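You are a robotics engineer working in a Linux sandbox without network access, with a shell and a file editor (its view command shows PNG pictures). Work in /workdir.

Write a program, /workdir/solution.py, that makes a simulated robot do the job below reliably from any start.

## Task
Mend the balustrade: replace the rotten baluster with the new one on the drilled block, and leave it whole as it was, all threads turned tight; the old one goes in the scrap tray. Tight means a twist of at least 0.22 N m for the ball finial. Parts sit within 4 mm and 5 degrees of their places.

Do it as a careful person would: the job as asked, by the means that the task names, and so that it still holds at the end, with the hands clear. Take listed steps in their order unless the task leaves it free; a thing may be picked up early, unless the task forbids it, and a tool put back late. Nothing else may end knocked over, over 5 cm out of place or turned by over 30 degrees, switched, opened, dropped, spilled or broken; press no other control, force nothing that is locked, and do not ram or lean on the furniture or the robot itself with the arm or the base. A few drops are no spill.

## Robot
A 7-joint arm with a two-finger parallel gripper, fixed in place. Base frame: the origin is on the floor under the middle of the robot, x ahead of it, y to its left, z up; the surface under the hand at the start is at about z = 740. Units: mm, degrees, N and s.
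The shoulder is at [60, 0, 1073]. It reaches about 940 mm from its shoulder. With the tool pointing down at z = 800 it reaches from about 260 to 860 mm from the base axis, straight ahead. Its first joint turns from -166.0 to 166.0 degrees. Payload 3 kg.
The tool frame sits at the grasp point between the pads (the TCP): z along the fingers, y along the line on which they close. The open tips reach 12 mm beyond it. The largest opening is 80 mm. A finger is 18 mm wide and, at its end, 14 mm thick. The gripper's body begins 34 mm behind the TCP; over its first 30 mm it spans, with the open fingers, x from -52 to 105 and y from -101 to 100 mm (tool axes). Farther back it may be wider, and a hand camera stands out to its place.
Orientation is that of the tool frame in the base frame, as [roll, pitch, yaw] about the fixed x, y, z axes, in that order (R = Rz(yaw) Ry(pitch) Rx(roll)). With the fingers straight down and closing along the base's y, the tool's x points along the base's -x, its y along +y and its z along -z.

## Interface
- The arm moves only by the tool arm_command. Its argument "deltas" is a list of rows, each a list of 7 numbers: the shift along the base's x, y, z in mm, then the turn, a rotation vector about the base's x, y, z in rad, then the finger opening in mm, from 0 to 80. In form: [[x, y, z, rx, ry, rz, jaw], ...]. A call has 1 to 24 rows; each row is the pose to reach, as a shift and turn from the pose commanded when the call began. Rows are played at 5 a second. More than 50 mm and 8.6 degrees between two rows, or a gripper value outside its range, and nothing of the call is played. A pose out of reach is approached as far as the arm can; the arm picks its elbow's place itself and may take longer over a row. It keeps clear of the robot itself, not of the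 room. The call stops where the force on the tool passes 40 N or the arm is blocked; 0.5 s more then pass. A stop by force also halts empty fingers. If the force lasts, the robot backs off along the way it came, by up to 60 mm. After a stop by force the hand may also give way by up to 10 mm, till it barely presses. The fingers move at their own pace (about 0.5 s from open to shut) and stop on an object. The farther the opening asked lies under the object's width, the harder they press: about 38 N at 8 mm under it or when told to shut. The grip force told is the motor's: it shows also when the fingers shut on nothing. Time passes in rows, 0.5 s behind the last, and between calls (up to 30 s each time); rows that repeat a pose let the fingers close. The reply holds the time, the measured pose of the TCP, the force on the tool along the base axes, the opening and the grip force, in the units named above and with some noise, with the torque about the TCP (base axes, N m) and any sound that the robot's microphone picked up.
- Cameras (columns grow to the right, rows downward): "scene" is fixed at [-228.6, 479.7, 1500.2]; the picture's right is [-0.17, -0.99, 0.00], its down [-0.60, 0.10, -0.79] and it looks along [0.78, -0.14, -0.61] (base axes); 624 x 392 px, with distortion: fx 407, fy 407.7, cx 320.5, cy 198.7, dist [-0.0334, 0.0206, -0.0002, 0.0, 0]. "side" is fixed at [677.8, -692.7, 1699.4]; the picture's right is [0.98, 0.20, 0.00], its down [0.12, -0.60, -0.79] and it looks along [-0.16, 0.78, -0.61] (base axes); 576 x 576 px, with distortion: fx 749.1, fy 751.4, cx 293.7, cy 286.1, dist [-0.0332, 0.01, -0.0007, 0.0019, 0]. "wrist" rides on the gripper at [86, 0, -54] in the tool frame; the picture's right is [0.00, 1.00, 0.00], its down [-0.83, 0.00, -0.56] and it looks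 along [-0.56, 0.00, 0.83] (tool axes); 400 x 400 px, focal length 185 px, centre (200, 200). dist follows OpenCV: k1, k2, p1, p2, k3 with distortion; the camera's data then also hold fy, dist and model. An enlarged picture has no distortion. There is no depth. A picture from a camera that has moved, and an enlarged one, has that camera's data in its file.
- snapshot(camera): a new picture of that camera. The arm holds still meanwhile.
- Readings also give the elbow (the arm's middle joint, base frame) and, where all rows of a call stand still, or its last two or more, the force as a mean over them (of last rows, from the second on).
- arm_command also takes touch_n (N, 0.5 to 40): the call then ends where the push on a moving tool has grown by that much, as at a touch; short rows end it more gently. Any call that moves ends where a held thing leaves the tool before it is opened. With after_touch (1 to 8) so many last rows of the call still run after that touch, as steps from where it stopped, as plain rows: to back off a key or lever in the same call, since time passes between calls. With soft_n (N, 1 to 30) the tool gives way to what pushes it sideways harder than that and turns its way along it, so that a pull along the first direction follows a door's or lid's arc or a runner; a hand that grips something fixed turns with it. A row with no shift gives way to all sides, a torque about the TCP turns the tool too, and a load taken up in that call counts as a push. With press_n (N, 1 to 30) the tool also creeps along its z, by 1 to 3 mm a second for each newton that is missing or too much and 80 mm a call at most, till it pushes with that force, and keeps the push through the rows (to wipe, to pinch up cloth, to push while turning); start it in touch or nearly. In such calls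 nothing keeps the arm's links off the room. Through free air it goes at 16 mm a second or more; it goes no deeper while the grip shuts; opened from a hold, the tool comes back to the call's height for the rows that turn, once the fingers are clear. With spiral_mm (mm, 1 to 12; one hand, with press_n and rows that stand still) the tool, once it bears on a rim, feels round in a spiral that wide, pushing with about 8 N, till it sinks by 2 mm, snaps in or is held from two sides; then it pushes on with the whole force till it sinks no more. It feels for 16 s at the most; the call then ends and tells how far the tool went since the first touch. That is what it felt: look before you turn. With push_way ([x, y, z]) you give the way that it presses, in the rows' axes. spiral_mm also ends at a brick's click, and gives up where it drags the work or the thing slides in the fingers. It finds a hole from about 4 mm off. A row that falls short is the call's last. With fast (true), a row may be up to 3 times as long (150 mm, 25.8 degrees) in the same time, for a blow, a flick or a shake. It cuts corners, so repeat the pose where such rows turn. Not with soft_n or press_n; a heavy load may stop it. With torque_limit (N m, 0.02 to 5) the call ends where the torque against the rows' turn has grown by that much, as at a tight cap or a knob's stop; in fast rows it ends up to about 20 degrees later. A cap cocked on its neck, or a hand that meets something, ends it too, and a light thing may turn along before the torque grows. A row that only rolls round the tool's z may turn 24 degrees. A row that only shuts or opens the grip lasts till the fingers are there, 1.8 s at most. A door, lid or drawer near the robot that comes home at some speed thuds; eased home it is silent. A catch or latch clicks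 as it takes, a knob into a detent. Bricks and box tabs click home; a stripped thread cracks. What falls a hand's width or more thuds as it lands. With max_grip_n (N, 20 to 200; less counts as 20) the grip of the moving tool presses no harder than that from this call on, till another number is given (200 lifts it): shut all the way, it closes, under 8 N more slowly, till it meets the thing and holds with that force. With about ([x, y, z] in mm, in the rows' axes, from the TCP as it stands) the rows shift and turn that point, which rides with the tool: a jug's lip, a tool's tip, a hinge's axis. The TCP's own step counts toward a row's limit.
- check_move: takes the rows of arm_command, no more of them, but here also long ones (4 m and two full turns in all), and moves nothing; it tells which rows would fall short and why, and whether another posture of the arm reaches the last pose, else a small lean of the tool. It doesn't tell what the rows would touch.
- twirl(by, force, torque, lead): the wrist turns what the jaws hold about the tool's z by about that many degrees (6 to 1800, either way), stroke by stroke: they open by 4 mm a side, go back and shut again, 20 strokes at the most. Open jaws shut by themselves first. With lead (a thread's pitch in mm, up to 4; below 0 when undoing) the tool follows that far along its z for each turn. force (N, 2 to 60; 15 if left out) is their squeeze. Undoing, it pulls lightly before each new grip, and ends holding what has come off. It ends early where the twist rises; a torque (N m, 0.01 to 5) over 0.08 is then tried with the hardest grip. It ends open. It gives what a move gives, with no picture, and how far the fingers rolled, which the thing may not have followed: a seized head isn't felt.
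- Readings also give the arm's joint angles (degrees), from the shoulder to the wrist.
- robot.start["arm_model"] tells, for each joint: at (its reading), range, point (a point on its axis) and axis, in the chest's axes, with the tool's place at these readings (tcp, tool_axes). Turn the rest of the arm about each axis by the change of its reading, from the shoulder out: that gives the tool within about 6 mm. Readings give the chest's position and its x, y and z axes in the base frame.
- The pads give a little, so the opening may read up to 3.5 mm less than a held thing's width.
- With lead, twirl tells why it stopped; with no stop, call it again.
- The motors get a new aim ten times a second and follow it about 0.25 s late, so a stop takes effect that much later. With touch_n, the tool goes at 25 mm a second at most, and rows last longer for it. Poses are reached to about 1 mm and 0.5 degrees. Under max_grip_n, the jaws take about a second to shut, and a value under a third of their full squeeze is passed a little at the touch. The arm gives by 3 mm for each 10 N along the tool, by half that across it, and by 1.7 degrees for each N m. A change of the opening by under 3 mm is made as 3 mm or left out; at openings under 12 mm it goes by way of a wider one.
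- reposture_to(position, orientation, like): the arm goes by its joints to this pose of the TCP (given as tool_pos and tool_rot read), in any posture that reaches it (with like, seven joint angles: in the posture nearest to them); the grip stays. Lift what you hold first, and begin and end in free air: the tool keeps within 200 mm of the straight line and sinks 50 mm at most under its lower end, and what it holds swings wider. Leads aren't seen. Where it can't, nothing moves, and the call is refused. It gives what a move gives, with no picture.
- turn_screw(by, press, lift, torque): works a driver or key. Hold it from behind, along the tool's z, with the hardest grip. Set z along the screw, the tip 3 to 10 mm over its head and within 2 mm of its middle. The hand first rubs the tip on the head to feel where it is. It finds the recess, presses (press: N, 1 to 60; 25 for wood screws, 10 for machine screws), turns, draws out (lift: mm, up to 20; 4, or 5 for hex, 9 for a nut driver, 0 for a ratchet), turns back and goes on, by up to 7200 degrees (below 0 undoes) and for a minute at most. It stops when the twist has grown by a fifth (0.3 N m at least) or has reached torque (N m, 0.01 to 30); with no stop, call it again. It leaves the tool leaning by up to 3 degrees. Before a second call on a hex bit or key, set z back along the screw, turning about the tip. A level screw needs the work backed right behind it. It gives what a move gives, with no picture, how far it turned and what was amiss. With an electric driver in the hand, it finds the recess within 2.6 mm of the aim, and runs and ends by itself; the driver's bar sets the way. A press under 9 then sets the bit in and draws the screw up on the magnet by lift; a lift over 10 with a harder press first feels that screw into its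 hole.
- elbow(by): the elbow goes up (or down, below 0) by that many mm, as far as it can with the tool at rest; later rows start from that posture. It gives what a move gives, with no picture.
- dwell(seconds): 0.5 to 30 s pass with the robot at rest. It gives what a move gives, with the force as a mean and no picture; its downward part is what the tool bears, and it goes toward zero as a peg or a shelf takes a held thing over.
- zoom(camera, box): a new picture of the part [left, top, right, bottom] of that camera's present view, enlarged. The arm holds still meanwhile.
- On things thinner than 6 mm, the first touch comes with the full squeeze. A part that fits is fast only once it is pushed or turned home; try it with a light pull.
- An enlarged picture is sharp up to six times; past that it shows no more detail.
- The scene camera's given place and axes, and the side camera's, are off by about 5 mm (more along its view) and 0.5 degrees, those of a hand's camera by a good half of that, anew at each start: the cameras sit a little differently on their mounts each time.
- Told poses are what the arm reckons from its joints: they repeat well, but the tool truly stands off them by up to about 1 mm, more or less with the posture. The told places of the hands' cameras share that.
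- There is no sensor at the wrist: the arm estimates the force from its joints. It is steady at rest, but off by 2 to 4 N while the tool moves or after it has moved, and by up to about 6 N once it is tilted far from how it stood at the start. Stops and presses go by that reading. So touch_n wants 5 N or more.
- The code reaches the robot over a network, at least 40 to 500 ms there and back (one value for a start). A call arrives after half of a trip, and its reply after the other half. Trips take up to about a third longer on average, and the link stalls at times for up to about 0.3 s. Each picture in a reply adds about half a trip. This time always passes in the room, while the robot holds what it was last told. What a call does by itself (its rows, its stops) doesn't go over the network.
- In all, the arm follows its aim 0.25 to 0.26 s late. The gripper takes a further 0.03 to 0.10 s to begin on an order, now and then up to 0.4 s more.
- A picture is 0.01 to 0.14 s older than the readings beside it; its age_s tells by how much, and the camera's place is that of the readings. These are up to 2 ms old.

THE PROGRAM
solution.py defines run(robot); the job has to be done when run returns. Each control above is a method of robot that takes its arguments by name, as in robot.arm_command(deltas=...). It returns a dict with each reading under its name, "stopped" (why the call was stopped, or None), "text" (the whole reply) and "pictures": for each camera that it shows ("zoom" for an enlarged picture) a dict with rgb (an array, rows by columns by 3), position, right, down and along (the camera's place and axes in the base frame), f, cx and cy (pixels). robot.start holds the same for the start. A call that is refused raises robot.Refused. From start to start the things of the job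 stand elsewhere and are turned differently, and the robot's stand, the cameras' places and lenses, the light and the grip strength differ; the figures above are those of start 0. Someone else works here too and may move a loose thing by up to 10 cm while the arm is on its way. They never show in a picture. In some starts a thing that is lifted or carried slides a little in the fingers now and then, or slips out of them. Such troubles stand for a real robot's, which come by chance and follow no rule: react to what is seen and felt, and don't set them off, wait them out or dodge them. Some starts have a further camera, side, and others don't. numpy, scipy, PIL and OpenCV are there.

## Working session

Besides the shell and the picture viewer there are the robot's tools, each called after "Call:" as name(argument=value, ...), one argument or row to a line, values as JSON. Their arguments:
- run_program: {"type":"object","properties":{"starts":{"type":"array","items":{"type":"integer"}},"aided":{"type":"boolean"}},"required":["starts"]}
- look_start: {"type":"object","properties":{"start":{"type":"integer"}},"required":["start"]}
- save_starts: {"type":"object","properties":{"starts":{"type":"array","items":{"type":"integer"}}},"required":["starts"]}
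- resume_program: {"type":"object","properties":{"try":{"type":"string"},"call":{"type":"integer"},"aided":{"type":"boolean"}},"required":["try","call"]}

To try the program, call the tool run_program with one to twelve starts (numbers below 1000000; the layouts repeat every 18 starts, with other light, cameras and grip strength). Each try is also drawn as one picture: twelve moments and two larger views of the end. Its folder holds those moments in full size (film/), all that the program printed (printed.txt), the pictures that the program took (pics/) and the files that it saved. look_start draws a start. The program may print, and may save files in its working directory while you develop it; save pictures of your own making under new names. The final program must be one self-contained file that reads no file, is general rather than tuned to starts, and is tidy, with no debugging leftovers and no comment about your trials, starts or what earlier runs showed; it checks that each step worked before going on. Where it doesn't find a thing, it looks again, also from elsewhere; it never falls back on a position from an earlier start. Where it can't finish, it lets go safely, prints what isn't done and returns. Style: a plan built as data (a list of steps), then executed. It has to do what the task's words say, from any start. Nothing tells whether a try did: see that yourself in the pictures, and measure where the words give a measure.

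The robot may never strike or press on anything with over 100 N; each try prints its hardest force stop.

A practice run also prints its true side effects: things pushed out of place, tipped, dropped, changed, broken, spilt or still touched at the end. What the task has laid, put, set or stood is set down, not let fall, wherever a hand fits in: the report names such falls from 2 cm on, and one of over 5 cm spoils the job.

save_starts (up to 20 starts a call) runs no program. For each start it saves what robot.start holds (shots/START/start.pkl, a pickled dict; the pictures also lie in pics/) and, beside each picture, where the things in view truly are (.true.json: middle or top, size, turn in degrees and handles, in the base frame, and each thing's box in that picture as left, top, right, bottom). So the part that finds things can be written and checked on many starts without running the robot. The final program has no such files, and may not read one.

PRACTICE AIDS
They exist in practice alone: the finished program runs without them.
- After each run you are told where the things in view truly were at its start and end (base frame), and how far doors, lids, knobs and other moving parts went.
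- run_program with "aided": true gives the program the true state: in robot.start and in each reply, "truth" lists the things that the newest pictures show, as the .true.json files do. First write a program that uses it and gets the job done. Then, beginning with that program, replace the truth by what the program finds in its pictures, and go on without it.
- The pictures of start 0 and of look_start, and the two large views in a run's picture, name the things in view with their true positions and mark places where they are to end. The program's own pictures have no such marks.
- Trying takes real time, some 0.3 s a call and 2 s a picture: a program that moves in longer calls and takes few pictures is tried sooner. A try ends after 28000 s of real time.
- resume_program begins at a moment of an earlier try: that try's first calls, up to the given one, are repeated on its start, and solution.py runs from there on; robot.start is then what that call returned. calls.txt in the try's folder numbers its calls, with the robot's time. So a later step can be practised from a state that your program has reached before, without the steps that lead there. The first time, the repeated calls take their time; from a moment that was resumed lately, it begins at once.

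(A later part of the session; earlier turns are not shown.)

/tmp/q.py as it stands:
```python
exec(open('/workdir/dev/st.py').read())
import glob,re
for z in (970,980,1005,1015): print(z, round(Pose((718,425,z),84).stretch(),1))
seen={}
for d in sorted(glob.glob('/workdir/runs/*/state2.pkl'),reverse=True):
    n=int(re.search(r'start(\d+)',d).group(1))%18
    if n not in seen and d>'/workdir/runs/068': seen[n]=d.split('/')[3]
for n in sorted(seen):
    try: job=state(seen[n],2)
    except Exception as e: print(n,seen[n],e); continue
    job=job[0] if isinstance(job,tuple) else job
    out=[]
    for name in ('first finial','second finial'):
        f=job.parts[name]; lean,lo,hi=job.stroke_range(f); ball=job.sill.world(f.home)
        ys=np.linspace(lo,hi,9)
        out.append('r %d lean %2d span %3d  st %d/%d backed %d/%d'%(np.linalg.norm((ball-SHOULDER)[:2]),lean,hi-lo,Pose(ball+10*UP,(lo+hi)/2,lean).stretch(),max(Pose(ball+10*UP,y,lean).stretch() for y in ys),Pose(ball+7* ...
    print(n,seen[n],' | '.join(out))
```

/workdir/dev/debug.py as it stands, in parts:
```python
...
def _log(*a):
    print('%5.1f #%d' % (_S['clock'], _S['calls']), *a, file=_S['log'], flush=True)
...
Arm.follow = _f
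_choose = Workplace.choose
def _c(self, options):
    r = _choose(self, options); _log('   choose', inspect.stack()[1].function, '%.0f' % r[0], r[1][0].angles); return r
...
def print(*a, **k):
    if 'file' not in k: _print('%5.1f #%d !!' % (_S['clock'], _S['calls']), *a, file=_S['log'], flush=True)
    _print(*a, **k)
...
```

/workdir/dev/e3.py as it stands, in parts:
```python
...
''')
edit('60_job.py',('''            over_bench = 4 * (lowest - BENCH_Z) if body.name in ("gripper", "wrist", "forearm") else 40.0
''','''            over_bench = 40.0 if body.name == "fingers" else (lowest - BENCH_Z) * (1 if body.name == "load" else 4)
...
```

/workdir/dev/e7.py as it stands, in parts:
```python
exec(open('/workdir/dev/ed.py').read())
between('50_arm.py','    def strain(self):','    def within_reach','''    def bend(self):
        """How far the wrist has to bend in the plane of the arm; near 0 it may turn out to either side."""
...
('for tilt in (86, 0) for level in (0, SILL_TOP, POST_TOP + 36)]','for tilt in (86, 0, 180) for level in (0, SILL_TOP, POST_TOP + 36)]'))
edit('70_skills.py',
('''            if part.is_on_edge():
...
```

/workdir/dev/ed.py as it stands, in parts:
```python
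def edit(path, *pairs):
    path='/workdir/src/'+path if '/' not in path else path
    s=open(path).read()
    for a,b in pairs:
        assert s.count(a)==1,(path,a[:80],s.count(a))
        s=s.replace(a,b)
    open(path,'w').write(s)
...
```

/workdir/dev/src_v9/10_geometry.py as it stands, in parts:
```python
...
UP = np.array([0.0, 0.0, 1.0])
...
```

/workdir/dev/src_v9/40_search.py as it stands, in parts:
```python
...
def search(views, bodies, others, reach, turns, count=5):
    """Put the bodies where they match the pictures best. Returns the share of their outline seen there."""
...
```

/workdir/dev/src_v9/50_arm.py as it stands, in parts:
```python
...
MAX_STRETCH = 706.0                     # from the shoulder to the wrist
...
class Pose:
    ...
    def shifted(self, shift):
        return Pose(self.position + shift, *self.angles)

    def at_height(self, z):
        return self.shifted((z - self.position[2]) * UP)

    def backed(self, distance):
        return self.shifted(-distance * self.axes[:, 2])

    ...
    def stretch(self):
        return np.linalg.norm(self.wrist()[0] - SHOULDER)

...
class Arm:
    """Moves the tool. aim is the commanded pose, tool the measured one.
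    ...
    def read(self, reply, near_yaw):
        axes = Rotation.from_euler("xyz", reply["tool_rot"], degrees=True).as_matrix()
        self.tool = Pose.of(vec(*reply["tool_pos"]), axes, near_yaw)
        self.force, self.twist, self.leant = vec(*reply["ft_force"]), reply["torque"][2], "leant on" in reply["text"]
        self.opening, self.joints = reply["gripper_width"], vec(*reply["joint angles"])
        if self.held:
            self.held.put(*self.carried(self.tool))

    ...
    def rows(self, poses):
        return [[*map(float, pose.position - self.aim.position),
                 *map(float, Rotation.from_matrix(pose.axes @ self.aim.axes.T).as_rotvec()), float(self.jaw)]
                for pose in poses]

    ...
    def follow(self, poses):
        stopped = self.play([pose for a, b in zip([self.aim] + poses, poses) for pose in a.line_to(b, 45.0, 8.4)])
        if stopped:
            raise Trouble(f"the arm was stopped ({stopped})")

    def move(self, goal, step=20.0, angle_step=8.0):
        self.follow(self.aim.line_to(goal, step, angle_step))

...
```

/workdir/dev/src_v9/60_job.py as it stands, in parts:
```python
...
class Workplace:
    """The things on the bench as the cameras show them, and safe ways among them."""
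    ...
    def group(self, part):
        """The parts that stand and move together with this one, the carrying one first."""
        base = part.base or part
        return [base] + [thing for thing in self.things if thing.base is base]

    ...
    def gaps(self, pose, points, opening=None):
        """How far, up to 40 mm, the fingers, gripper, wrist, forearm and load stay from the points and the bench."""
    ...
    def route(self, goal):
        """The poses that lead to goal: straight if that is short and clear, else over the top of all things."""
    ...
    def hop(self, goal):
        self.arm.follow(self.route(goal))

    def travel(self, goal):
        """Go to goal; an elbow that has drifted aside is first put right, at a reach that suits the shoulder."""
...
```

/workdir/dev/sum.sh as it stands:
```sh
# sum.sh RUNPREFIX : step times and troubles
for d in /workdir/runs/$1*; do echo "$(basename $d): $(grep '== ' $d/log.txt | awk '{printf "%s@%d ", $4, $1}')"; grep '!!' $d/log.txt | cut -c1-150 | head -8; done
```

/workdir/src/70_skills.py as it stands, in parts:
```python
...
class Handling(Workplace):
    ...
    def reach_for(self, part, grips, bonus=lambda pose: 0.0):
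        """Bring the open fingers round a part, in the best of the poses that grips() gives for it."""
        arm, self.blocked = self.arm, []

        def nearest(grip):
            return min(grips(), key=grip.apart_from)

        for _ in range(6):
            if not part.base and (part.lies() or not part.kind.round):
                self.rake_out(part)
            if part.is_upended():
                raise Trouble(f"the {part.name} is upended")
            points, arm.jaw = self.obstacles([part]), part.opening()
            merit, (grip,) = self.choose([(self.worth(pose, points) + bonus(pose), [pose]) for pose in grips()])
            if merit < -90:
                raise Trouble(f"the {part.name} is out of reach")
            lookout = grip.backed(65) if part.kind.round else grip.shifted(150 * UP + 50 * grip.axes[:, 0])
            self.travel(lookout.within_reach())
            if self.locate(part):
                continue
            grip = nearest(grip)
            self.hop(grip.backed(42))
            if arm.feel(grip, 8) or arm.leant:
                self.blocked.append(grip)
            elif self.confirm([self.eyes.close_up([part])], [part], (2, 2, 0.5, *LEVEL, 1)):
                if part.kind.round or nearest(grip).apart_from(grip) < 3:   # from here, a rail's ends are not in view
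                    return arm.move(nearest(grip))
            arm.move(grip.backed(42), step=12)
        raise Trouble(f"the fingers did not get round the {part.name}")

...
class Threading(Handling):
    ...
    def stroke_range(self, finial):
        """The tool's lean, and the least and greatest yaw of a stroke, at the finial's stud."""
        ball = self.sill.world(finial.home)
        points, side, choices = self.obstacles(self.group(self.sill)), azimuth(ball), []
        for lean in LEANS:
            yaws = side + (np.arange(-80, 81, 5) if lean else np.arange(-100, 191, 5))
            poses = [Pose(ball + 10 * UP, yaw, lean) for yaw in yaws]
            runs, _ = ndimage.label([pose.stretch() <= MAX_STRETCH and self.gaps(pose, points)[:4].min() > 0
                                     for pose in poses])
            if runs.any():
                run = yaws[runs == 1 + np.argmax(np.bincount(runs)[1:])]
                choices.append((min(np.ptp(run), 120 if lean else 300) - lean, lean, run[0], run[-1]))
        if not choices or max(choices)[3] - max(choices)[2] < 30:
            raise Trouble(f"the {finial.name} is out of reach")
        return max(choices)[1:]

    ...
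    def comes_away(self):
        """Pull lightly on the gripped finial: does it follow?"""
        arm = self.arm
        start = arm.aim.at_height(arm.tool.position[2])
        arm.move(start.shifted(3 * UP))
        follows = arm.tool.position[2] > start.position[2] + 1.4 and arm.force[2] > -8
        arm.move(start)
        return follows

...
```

```bash
cd /workdir && cp -r src dev/src_v10 && python3 - <<'EOF'
exec(open('/workdir/dev/ed.py').read())
edit('70_skills.py', ('''            runs, _ = ndimage.label([pose.stretch() <= MAX_STRETCH and self.gaps(pose, points)[:4].min() > 0
                                     for pose in poses])
''', '''            runs, _ = ndimage.label([max(pose.stretch(), pose.backed(42).stretch()) <= MAX_STRETCH
                                     and self.gaps(pose, points)[:4].min() > 0 for pose in poses])
'''), ('''        start = arm.aim.at_height(arm.tool.position[2])
        arm.move(start.shifted(3 * UP))
        follows = arm.tool.position[2] > start.position[2] + 1.4 and arm.force[2] > -8
''', '''        height = arm.tool.position[2]
        start = arm.aim.at_height(max(height, arm.aim.position[2]))
        arm.move(start.shifted(3 * UP))
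        follows = arm.tool.position[2] > height + 1 and arm.force[2] > -5.5
'''))
edit('50_arm.py', ('''    def move(self, goal, step=20.0, angle_step=8.0):
''', '''    def mend_aim(self):
        """At the edge of its reach the arm cuts moves a little short. In free air that shows as a gap to the aim."""
        gap = self.tool.position - self.aim.position
        self.aim = self.aim.shifted(gap - np.clip(gap, -1.2, 1.2))

    def move(self, goal, step=20.0, angle_step=8.0):
'''))
edit('60_job.py', ('''        self.arm.follow(self.route(goal))
''', '''        self.arm.follow(self.route(goal))
        self.arm.mend_aim()
'''))
edit('/workdir/dev/debug.py', ("_choose = Workplace.choose\n", """_mend = Arm.mend_aim
def _m(self):
    _log('   gap', (self.tool.position - self.aim.position).round(1), 'held' if self.held else '', 'st %d' % self.aim.stretch()); _mend(self)
Arm.mend_aim = _m
_choose = Workplace.choose
"""))
EOF
awk 'length>120' src/*.py; sh dev/mk.sh; python3 /tmp/q.py | tail -18 | cut -c1-140
```

```text
0 100_start702 r 741 lean  0 span 290  st 663/663 backed 671/671 | r 675 lean  0 span 290  st 598/598 backed 608/608
1 100_start703 r 813 lean 17 span 120  st 673/703 backed 666/704 | r 783 lean 10 span 160  st 668/699 backed 667/705
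2 100_start704 r 801 lean 17 span 140  st 661/701 backed 654/705 | r 593 lean  0 span 290  st 518/518 backed 529/529
3 100_start705 r 709 lean  0 span 290  st 631/631 backed 640/640 | r 688 lean  0 span 290  st 611/611 backed 620/620
4 100_start706 r 739 lean  0 span 290  st 661/661 backed 669/669 | r 554 lean  0 span 290  st 480/480 backed 491/491
5 100_start707 r 702 lean  0 span 290  st 625/625 backed 634/634 | r 577 lean  0 span 290  st 503/503 backed 514/514
6 100_start708 r 816 lean 22 span 130  st 660/704 backed 648/704 | r 621 lean  0 span 290  st 545/545 backed 556/556
7 100_start709 r 686 lean  0 span 290  st 609/609 backed 618/618 | r 789 lean 10 span 140  st 674/698 backed 673/704
8 078_start404 r 685 lean  0 span 290  st 608/608 backed 617/617 | r 797 lean 10 span 120  st 681/699 backed 680/703
9 099_start621 r 735 lean  0 span 290  st 657/657 backed 666/666 | r 706 lean  0 span 290  st 629/629 backed 638/638
10 086_start514 r 794 lean 10 span 130  st 678/699 backed 677/704 | r 789 lean 10 span 140  st 673/698 backed 673/703
11 086_start515 r 774 lean  0 span 290  st 696/696 backed 704/704 | r 533 lean  0 span 290  st 459/459 backed 471/471
12 086_start516 r 565 lean  0 span 290  st 490/490 backed 502/502 | r 686 lean  0 span 290  st 609/609 backed 618/618
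13 086_start517 r 690 lean  0 span 290  st 613/613 backed 622/622 | r 860 lean 27 span  70  st 689/705 backed 673/694
14 086_start518 r 413 lean  0 span 290  st 345/345 backed 361/361 | r 661 lean  0 span 290  st 585/585 backed 594/594
15 086_start519 r 610 lean  0 span 290  st 535/535 backed 545/545 | r 350 lean  0 span 290  st 286/286 backed 305/305
16 086_start520 r 552 lean  0 span 290  st 478/478 backed 490/490 | r 759 lean  0 span 290  st 681/681 backed 689/689
17 086_start521 r 529 lean  0 span 290  st 456/456 backed 468/468 | r 443 lean  0 span 290  st 373/373 backed 387/387
```

Call:
run_program(
  starts=[703,523,505,721,722,733],
)

```text
start 703: the program ran to its end; ended at 1728 s after 756 calls; force stops 0; side effects: none; picture: runs/102_start703/film.png
truly, at the start (base frame, mm): balustrade sill middle [782.0, 310.0, 846.0], turned -61.0 degrees; baluster middle [743.0, 381.0, 841.0], turned -61.0 degrees; baluster middle [522.0, 147.0, 829.0], turned -54.0 degrees; baluster middle [796.0, 286.0, 841.0], turned -61.0 degrees; baluster middle [822.0, 239.0, 841.0], turned -61.0 degrees; drilled rail middle [782.0, 310.0, 913.0], turned -61.0 degrees; handrail middle [782.0, 310.0, 931.0], turned -61.0 degrees; ball finial middle [716.0, 428.0, 965.0], turned -61.0 degrees; ball finial middle [849.0, 192.0, 965.0], turned -61.0 degrees; rotten baluster middle [769.0, 333.0, 841.0], turned -61.0 degrees; scrap tray top [452.0, 442.0, 744.0], turned -26.0 degrees
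truly, at the end (base frame, mm): balustrade sill middle [783.0, 311.0, 846.0], turned -60.0 degrees; baluster middle [743.0, 381.0, 841.0], turned -65.0 degrees; baluster middle [770.0, 334.0, 841.0], turned 18.0 degrees; baluster middle [796.0, 287.0, 841.0], turned -62.0 degrees; baluster middle [823.0, 240.0, 841.0], turned -60.0 degrees; drilled rail middle [784.0, 311.0, 913.0], turned -61.0 degrees; handrail middle [783.0, 311.0, 931.0], turned -61.0 degrees; ball finial middle [717.0, 428.0, 965.0], turned -155.0 degrees; ball finial middle [850.0, 193.0, 965.0], turned -146.0 degrees; rotten baluster middle [450.0, 438.0, 757.0], turned -25.0 degrees; scrap tray top [452.0, 443.0, 744.0], turned -26.0 degrees; drilled block middle [522.0, 147.0, 752.0], turned -54.0 degrees
The second finial is tight; it held 0.39 N m.
The first finial is tight; it held 0.35 N m.
The balustrade is mended.

start 523: the program ran to its end; ended at 1375 s after 660 calls; force stops 0; side effects: none; picture: runs/102_start523/film.png
truly, at the start (base frame, mm): balustrade sill middle [782.0, 310.0, 846.0], turned -61.0 degrees; baluster middle [743.0, 381.0, 841.0], turned -61.0 degrees; baluster middle [522.0, 147.0, 829.0], turned -54.0 degrees; baluster middle [796.0, 286.0, 841.0], turned -61.0 degrees; baluster middle [822.0, 239.0, 841.0], turned -61.0 degrees; drilled rail middle [782.0, 310.0, 913.0], turned -61.0 degrees; handrail middle [782.0, 310.0, 931.0], turned -61.0 degrees; ball finial middle [716.0, 428.0, 965.0], turned -61.0 degrees; ball finial middle [849.0, 192.0, 965.0], turned -61.0 degrees; rotten baluster middle [769.0, 333.0, 841.0], turned -61.0 degrees; scrap tray top [452.0, 442.0, 744.0], turned -26.0 degrees; drilled block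 middle [522.0, 147.0, 752.0], turned -54.0 degrees
truly, at the end (base frame, mm): balustrade sill middle [782.0, 309.0, 846.0], turned -61.0 degrees; baluster middle [742.0, 380.0, 841.0], turned -61.0 degrees; baluster middle [769.0, 333.0, 841.0], turned 12.0 degrees; baluster middle [795.0, 285.0, 841.0], turned -61.0 degrees; baluster middle [821.0, 238.0, 841.0], turned -61.0 degrees; drilled rail middle [783.0, 309.0, 913.0], turned -61.0 degrees; handrail middle [782.0, 310.0, 931.0], turned -61.0 degrees; ball finial middle [716.0, 427.0, 965.0], turned 79.0 degrees; ball finial middle [847.0, 191.0, 965.0], turned -135.0 degrees; rotten baluster middle [452.0, 438.0, 757.0], turned -26.0 degrees; scrap tray top [452.0, 442.0, 744.0], turned -26.0 degrees; drilled block middle [522.0, 147.0, 752.0], turned -54.0 degrees
The second finial is tight; it held 0.65 N m.
The first finial is tight; it held 0.66 N m.
The balustrade is mended.

start 505: the program ran to its end; ended at 1369 s after 638 calls; force stops 0; side effects: none; picture: runs/102_start505/film.png
truly, at the start (base frame, mm): balustrade sill middle [782.0, 310.0, 846.0], turned -61.0 degrees; baluster middle [743.0, 381.0, 841.0], turned -61.0 degrees; baluster middle [522.0, 147.0, 829.0], turned -54.0 degrees; baluster middle [796.0, 287.0, 841.0], turned -61.0 degrees; baluster middle [822.0, 239.0, 841.0], turned -61.0 degrees; drilled rail middle [782.0, 310.0, 913.0], turned -61.0 degrees; handrail middle [782.0, 310.0, 931.0], turned -61.0 degrees; ball finial middle [716.0, 428.0, 965.0], turned -61.0 degrees; ball finial middle [848.0, 192.0, 965.0], turned -61.0 degrees; rotten baluster middle [769.0, 334.0, 841.0], turned -61.0 degrees; scrap tray top [452.0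, 442.0, 744.0], turned -26.0 degrees
truly, at the end (base frame, mm): balustrade sill middle [783.0, 309.0, 846.0], turned -61.0 degrees; baluster middle [744.0, 380.0, 841.0], turned -61.0 degrees; baluster middle [770.0, 333.0, 841.0], turned 17.0 degrees; baluster middle [796.0, 285.0, 841.0], turned -61.0 degrees; baluster middle [822.0, 238.0, 841.0], turned -61.0 degrees; drilled rail middle [783.0, 309.0, 913.0], turned -61.0 degrees; handrail middle [782.0, 308.0, 931.0], turned -61.0 degrees; ball finial middle [718.0, 427.0, 965.0], turned -160.0 degrees; ball finial middle [848.0, 191.0, 965.0], turned -136.0 degrees; rotten baluster middle [452.0, 437.0, 757.0], turned -26.0 degrees; scrap tray top [452.0, 442.0, 744.0], turned -26.0 degrees; drilled block middle [522.0, 147.0, 752.0], turned -54.0 degrees
The second finial is tight; it held 0.51 N m.
The first finial is tight; it held 0.47 N m.
The balustrade is mended.

start 721: the program ran to its end; ended at 1456 s after 764 calls; force stops 0; side effects: none; picture: runs/102_start721/film.png
truly, at the start (base frame, mm): balustrade sill middle [782.0, 310.0, 846.0], turned -61.0 degrees; baluster middle [743.0, 381.0, 841.0], turned -61.0 degrees; baluster middle [522.0, 147.0, 829.0], turned -54.0 degrees; baluster middle [796.0, 286.0, 841.0], turned -61.0 degrees; baluster middle [822.0, 239.0, 841.0], turned -61.0 degrees; drilled rail middle [782.0, 310.0, 913.0], turned -61.0 degrees; handrail middle [782.0, 310.0, 931.0], turned -61.0 degrees; ball finial middle [716.0, 428.0, 965.0], turned -61.0 degrees; ball finial middle [849.0, 192.0, 965.0], turned -61.0 degrees; rotten baluster middle [769.0, 333.0, 841.0], turned -61.0 degrees; scrap tray top [452.0, 442.0, 744.0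], turned -26.0 degrees
truly, at the end (base frame, mm): balustrade sill middle [781.0, 308.0, 846.0], turned -61.0 degrees; baluster middle [742.0, 379.0, 841.0], turned -61.0 degrees; baluster middle [768.0, 332.0, 841.0], turned 16.0 degrees; baluster middle [794.0, 285.0, 841.0], turned -61.0 degrees; baluster middle [821.0, 238.0, 841.0], turned -61.0 degrees; drilled rail middle [780.0, 308.0, 913.0], turned -61.0 degrees; handrail middle [781.0, 308.0, 931.0], turned -61.0 degrees; ball finial middle [715.0, 426.0, 965.0], turned -125.0 degrees; ball finial middle [847.0, 191.0, 965.0], turned -100.0 degrees; rotten baluster middle [447.0, 438.0, 757.0], turned -26.0 degrees; scrap tray top [452.0, 442.0, 744.0], turned -26.0 degrees; drilled block middle [522.0, 147.0, 752.0], turned -54.0 degrees
The second finial is tight; it held 0.52 N m.
The first finial is tight; it held 0.69 N m.
The balustrade is mended.

start 722: the program ran to its end; ended at 1330 s after 656 calls; force stops 0; side effects: none; picture: runs/102_start722/film.png
truly, at the start (base frame, mm): balustrade sill middle [727.0, 185.0, 846.0], turned -24.0 degrees; baluster middle [653.0, 217.0, 841.0], turned -24.0 degrees; baluster middle [599.0, 42.0, 829.0], turned -67.0 degrees; baluster middle [752.0, 174.0, 841.0], turned -24.0 degrees; baluster middle [801.0, 152.0, 841.0], turned -24.0 degrees; drilled rail middle [727.0, 185.0, 913.0], turned -24.0 degrees; handrail middle [727.0, 185.0, 931.0], turned -24.0 degrees; ball finial middle [603.0, 239.0, 965.0], turned -24.0 degrees; ball finial middle [851.0, 131.0, 965.0], turned -24.0 degrees; rotten baluster middle [702.0, 196.0, 841.0], turned -24.0 degrees; scrap tray top [359.0, 430.0, 744.0], turned -45.0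 degrees
truly, at the end (base frame, mm): balustrade sill middle [727.0, 186.0, 846.0], turned -24.0 degrees; baluster middle [653.0, 218.0, 841.0], turned -23.0 degrees; baluster middle [703.0, 196.0, 841.0], turned 55.0 degrees; baluster middle [752.0, 175.0, 841.0], turned -23.0 degrees; baluster middle [801.0, 154.0, 841.0], turned -23.0 degrees; drilled rail middle [728.0, 186.0, 913.0], turned -23.0 degrees; handrail middle [728.0, 185.0, 931.0], turned -23.0 degrees; ball finial middle [604.0, 240.0, 965.0], turned 99.0 degrees; ball finial middle [851.0, 132.0, 965.0], turned 103.0 degrees; rotten baluster middle [361.0, 434.0, 757.0], turned 135.0 degrees; scrap tray top [359.0, 430.0, 744.0], turned -45.0 degrees
put the drilled rail back: the drilled rail slipped out
The second finial is tight; it held 0.64 N m.
The first finial is tight; it held 0.50 N m.
The balustrade is mended.

start 733: the program ran to its end; ended at 1350 s after 746 calls; force stops 0; side effects: none; picture: runs/102_start733/film.png
truly, at the start (base frame, mm): balustrade sill middle [814.0, 149.0, 846.0], turned -118.0 degrees; baluster middle [852.0, 221.0, 841.0], turned -118.0 degrees; baluster middle [596.0, 176.0, 829.0], turned -55.0 degrees; baluster middle [801.0, 126.0, 841.0], turned -118.0 degrees; baluster middle [775.0, 78.0, 841.0], turned -118.0 degrees; drilled rail middle [814.0, 149.0, 913.0], turned -118.0 degrees; handrail middle [814.0, 149.0, 931.0], turned -118.0 degrees; ball finial middle [877.0, 268.0, 965.0], turned -118.0 degrees; ball finial middle [750.0, 30.0, 965.0], turned -118.0 degrees; rotten baluster middle [826.0, 173.0, 841.0], turned -118.0 degrees; scrap tray top [450.0, 303.0, 744.0], turned 127.0 degrees
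truly, at the end (base frame, mm): balustrade sill middle [814.0, 150.0, 846.0], turned -118.0 degrees; baluster middle [852.0, 221.0, 841.0], turned -118.0 degrees; baluster middle [827.0, 174.0, 841.0], turned -41.0 degrees; baluster middle [801.0, 126.0, 841.0], turned -118.0 degrees; baluster middle [776.0, 78.0, 841.0], turned -118.0 degrees; drilled rail middle [814.0, 149.0, 913.0], turned -118.0 degrees; handrail middle [815.0, 149.0, 931.0], turned -118.0 degrees; ball finial middle [877.0, 269.0, 965.0], turned 127.0 degrees; ball finial middle [751.0, 30.0, 965.0], turned 133.0 degrees; rotten baluster middle [451.0, 292.0, 757.0], turned -51.0 degrees; scrap tray top [450.0, 303.0, 744.0], turned 127.0 degrees
The second finial is tight; it held 0.60 N m.
The first finial is tight; it held 0.50 N m.
The balustrade is mended.
```

```bash
cd /workdir; sh dev/sum.sh 102 | cut -c1-200; python3 - <<'EOF'
import re,glob
import numpy as np
G=[];rows=[]
for f in sorted(glob.glob('/workdir/runs/102*/log.txt')):
    L=open(f).read().split('\n')
    for i,l in enumerate(L):
        m=re.search(r'gap \[([^\]]*)\]',l)
        if m:
            g=np.array([float(x) for x in m.group(1).split()]); G.append(g)
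            if np.abs(g).max()>1.7: print(f[18:26],re.sub(' +',' ',l),'|',re.sub(' +',' ',L[i-1])[10:60])
    L=[l for l in L if ' F [' in l]
    g=lambda l:[np.array([float(x) for x in s.split()]) for s in re.search(r'\[([^\]]*)\] F \[([^\]]*)\]',l).groups()]
    for i,l in enumerate(L):
        if 'move<comes_away' in l and 'move<comes_away' not in L[i-1]:
            a,b=g(L[i-1]),g(l); rows.append(('start' if 'start_thread' in l else 'off', round(float(b[0][2]-a[0][2]),1), float(b[1][2])))
        if re.search(r'   (inch<|spin_)',l) and np.abs(g(l)[1]).max()>11: print('FORCE',f[18:26],re.sub(' +',' ',l)[:140])
    print(f[18:26],'up stops',sum('spin_up' in l and 'grew' in l for l in L),'of',sum('spin_up' in l and 'torque_limit' in l for l in L),'down stops',sum('spin_down' in l and 'grew' in l for l in L),'of',sum('spin_down' in l and 'torque_limit' in l for l in L))
G=np.array(G); print(len(G),np.percentile(np.abs(G).max(1),[50,75,90,95,99,100]),G.mean(0).round(2))
print(sorted(rows))
EOF
```

```text
102_start505: 0@0 1@19 2@33 3@308 4@550 5@586 6@631 7@637 8@684 9@718 10@763 11@805 12@1059 13@1356 14@1358 15@1365 
1059.5 #472 !! The second finial is tight; it held 0.51 N m.
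1356.2 #629 !! The first finial is tight; it held 0.47 N m.
1368.6 #638 !! The balustrade is mended.
102_start523: 0@0 1@18 2@32 3@299 4@532 5@568 6@616 7@622 8@663 9@696 10@742 11@782 12@1066 13@1341 14@1365 15@1371 
1066.5 #502 !! The second finial is tight; it held 0.65 N m.
1341.8 #636 !! The first finial is tight; it held 0.66 N m.
1374.8 #660 !! The balustrade is mended.
102_start703: 0@0 1@21 2@38 3@343 4@609 5@653 6@697 7@703 8@752 9@794 10@847 11@893 12@1211 13@1681 14@1714 15@1722 
1211.8 #491 !! The second finial is tight; it held 0.39 N m.
1681.2 #732 !! The first finial is tight; it held 0.35 N m.
1727.4 #756 !! The balustrade is mended.
102_start721: 0@0 1@18 2@31 3@343 4@632 5@664 6@709 7@715 8@755 9@787 10@831 11@868 12@1142 13@1443 14@1446 15@1452 
1142.7 #593 !! The second finial is tight; it held 0.52 N m.
1443.8 #755 !! The first finial is tight; it held 0.69 N m.
1455.9 #764 !! The balustrade is mended.
102_start722: 0@0 1@20 2@31 3@302 4@455 5@486 6@522 7@529 8@579 9@619 9@675 10@744 11@783 12@955 13@1296 14@1319 15@1325 
642.1 #291 !! put the drilled rail back: the drilled rail slipped out
955.2 #445 !! The second finial is tight; it held 0.64 N m.
1296.1 #632 !! The first finial is tight; it held 0.50 N m.
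1329.5 #656 !! The balustrade is mended.
102_start733: 0@0 1@19 2@35 3@181 4@511 5@544 6@581 7@589 8@631 9@663 10@711 11@749 12@1103 13@1320 14@1340 15@1346 
1103.1 #586 !! The second finial is tight; it held 0.60 N m.
1320.0 #722 !! The first finial is tight; it held 0.50 N m.
1349.5 #746 !! The balustrade is mended.
start505 up stops 0 of 35 down stops 0 of 30
start523 up stops 0 of 35 down stops 0 of 30
start703 up stops 0 of 36 down stops 0 of 30
start721 up stops 4 of 36 down stops 2 of 31
start722 up stops 0 of 27 down stops 0 of 23
start733 up stops 0 of 43 down stops 1 of 37
512 [0.5   0.7   0.9   1.1   1.389 1.7  ] [-0.12  0.03 -0.1 ]
[('off', 2.0, 0.2), ('off', 2.7, -1.8), ('off', 2.8, 0.1), ('off', 2.9, -2.4), ('off', 2.9, -0.9), ('off', 2.9, 0.0), ('off', 3.0, -0.5), ('off', 3.1, -2.5), ('off', 3.2, -1.9), ('off', 3.3, 1.1), ('off', 3.6, -1.3), ('off', 3.6, 0.4), ('start', -0.3, -5.7), ('start', -0.1, -2.8), ('start', 0.0, -5.0), ('start', 0.0, -3.3), ('start', 0.0, -2.8), ('start', 0.0, 0.2), ('start', 0.1, -9.3), ('start', 0.1, -7.2), ('start', 0.1, -5.7), ('start', 0.1, -4.3), ('start', 0.1, -3.3), ('start', 0.1, -2.9), ('start', 2.9, -1.3), ('start', 3.0, -1.8)]
```

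```bash
cd /workdir && python3 - <<'EOF'
exec(open('/workdir/dev/ed.py').read())
edit('70_skills.py', ('''        for _ in range(6):
            free = finial.slack''', '''        for _ in range(10):
            free = finial.slack'''))
EOF
sh dev/mk.sh final; cp solution.py dev/final_c.py; rm -rf dev/src_v11; cp -r src dev/src_v11; md5sum solution.py; diff dev/final_b.py solution.py; python3 -m pyflakes solution.py 2>&1 | head; grep -n "open(\|pickle\|truth\|import " solution.py; awk 'length>120' solution.py
```

```text
3d1f09a12bb06bc864d712b3d685a677  solution.py
901a902,906
>     def mend_aim(self):
>         """At the edge of its reach the arm cuts moves a little short. In free air that shows as a gap to the aim."""
>         gap = self.tool.position - self.aim.position
>         self.aim = self.aim.shifted(gap - np.clip(gap, -1.2, 1.2))
> 
1123a1129
>         self.arm.mend_aim()
1752,1753c1758,1759
<             runs, _ = ndimage.label([pose.stretch() <= MAX_STRETCH and self.gaps(pose, points)[:4].min() > 0
<                                      for pose in poses])
---
>             runs, _ = ndimage.label([max(pose.stretch(), pose.backed(42).stretch()) <= MAX_STRETCH
>                                      and self.gaps(pose, points)[:4].min() > 0 for pose in poses])
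1790c1796,1797
<         start = arm.aim.at_height(arm.tool.position[2])
---
>         height = arm.tool.position[2]
>         start = arm.aim.at_height(max(height, arm.aim.position[2]))
1792c1799
<         follows = arm.tool.position[2] > start.position[2] + 1.4 and arm.force[2] > -8
---
>         follows = arm.tool.position[2] > height + 1 and arm.force[2] > -5.5
1820a1828
>         slack = finial.slack
1822d1829
<             finial.slack = 0.0
1824c1831
<             if twist < TIGHT and not dragged and finial.slack > SLOW_TURN - 3:
---
>             if twist < TIGHT and not dragged and finial.slack > slack + SLOW_TURN - 3:
1825a1833
>             finial.slack = slack
1828,1832c1836,1837
<     def unscrew(self, finial):
<         """Turn a finial off its stud and lift it."""
<         arm = self.arm
<         if finial.slack < NEARLY_HOME:
<             self.loosen(finial)
---
>     def spin_up(self, finial):
>         """Turn a finial up its thread in quick strokes. Returns whether it came free before the twist rose."""
1837,1838c1842,1843
<             if self.stroke(finial, high):
<                 raise Trouble(f"the {finial.name} does not turn")
---
>             if self.stroke(finial, high, torque_limit=0.4):
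>                 break
1839a1845,1868
>                 return True
>             self.arm.set_jaw(finial.kind.opening)
>             self.stroke(finial, low)
>         self.release(finial)
>         return False
> 
>     def try_pull(self, finial):
>         """Grip a finial at the top of its stud, and keep hold of it if it is free. Returns whether it is."""
>         lean, low, high = self.stroke_range(finial)
>         self.grip_ball(finial, (low + high) / 2, lean)
>         self.shut_on(finial)
>         free = self.comes_away()
>         if not free:
>             self.release(finial)
>         return free
> 
>     def unscrew(self, finial):
>         """Turn a finial off its stud and lift it. One that has dropped onto the stud won't turn, but it comes away."""
>         for _ in range(10):
>             free = finial.slack >= FREE_AFTER and self.try_pull(finial)
>             if not free:
>                 self.loosen(finial)
>                 free = self.spin_up(finial)
>             if free:
1842,1843d1870
<             arm.set_jaw(finial.kind.opening)
<             self.stroke(finial, low)
python3.13: No module named pyflakes
5:import copy
6:import functools
7:import itertools
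8:import math
10:import cv2
11:import numpy as np
12:from scipy import ndimage
13:from scipy.spatial import cKDTree
14:from scipy.spatial.transform import Rotation
```

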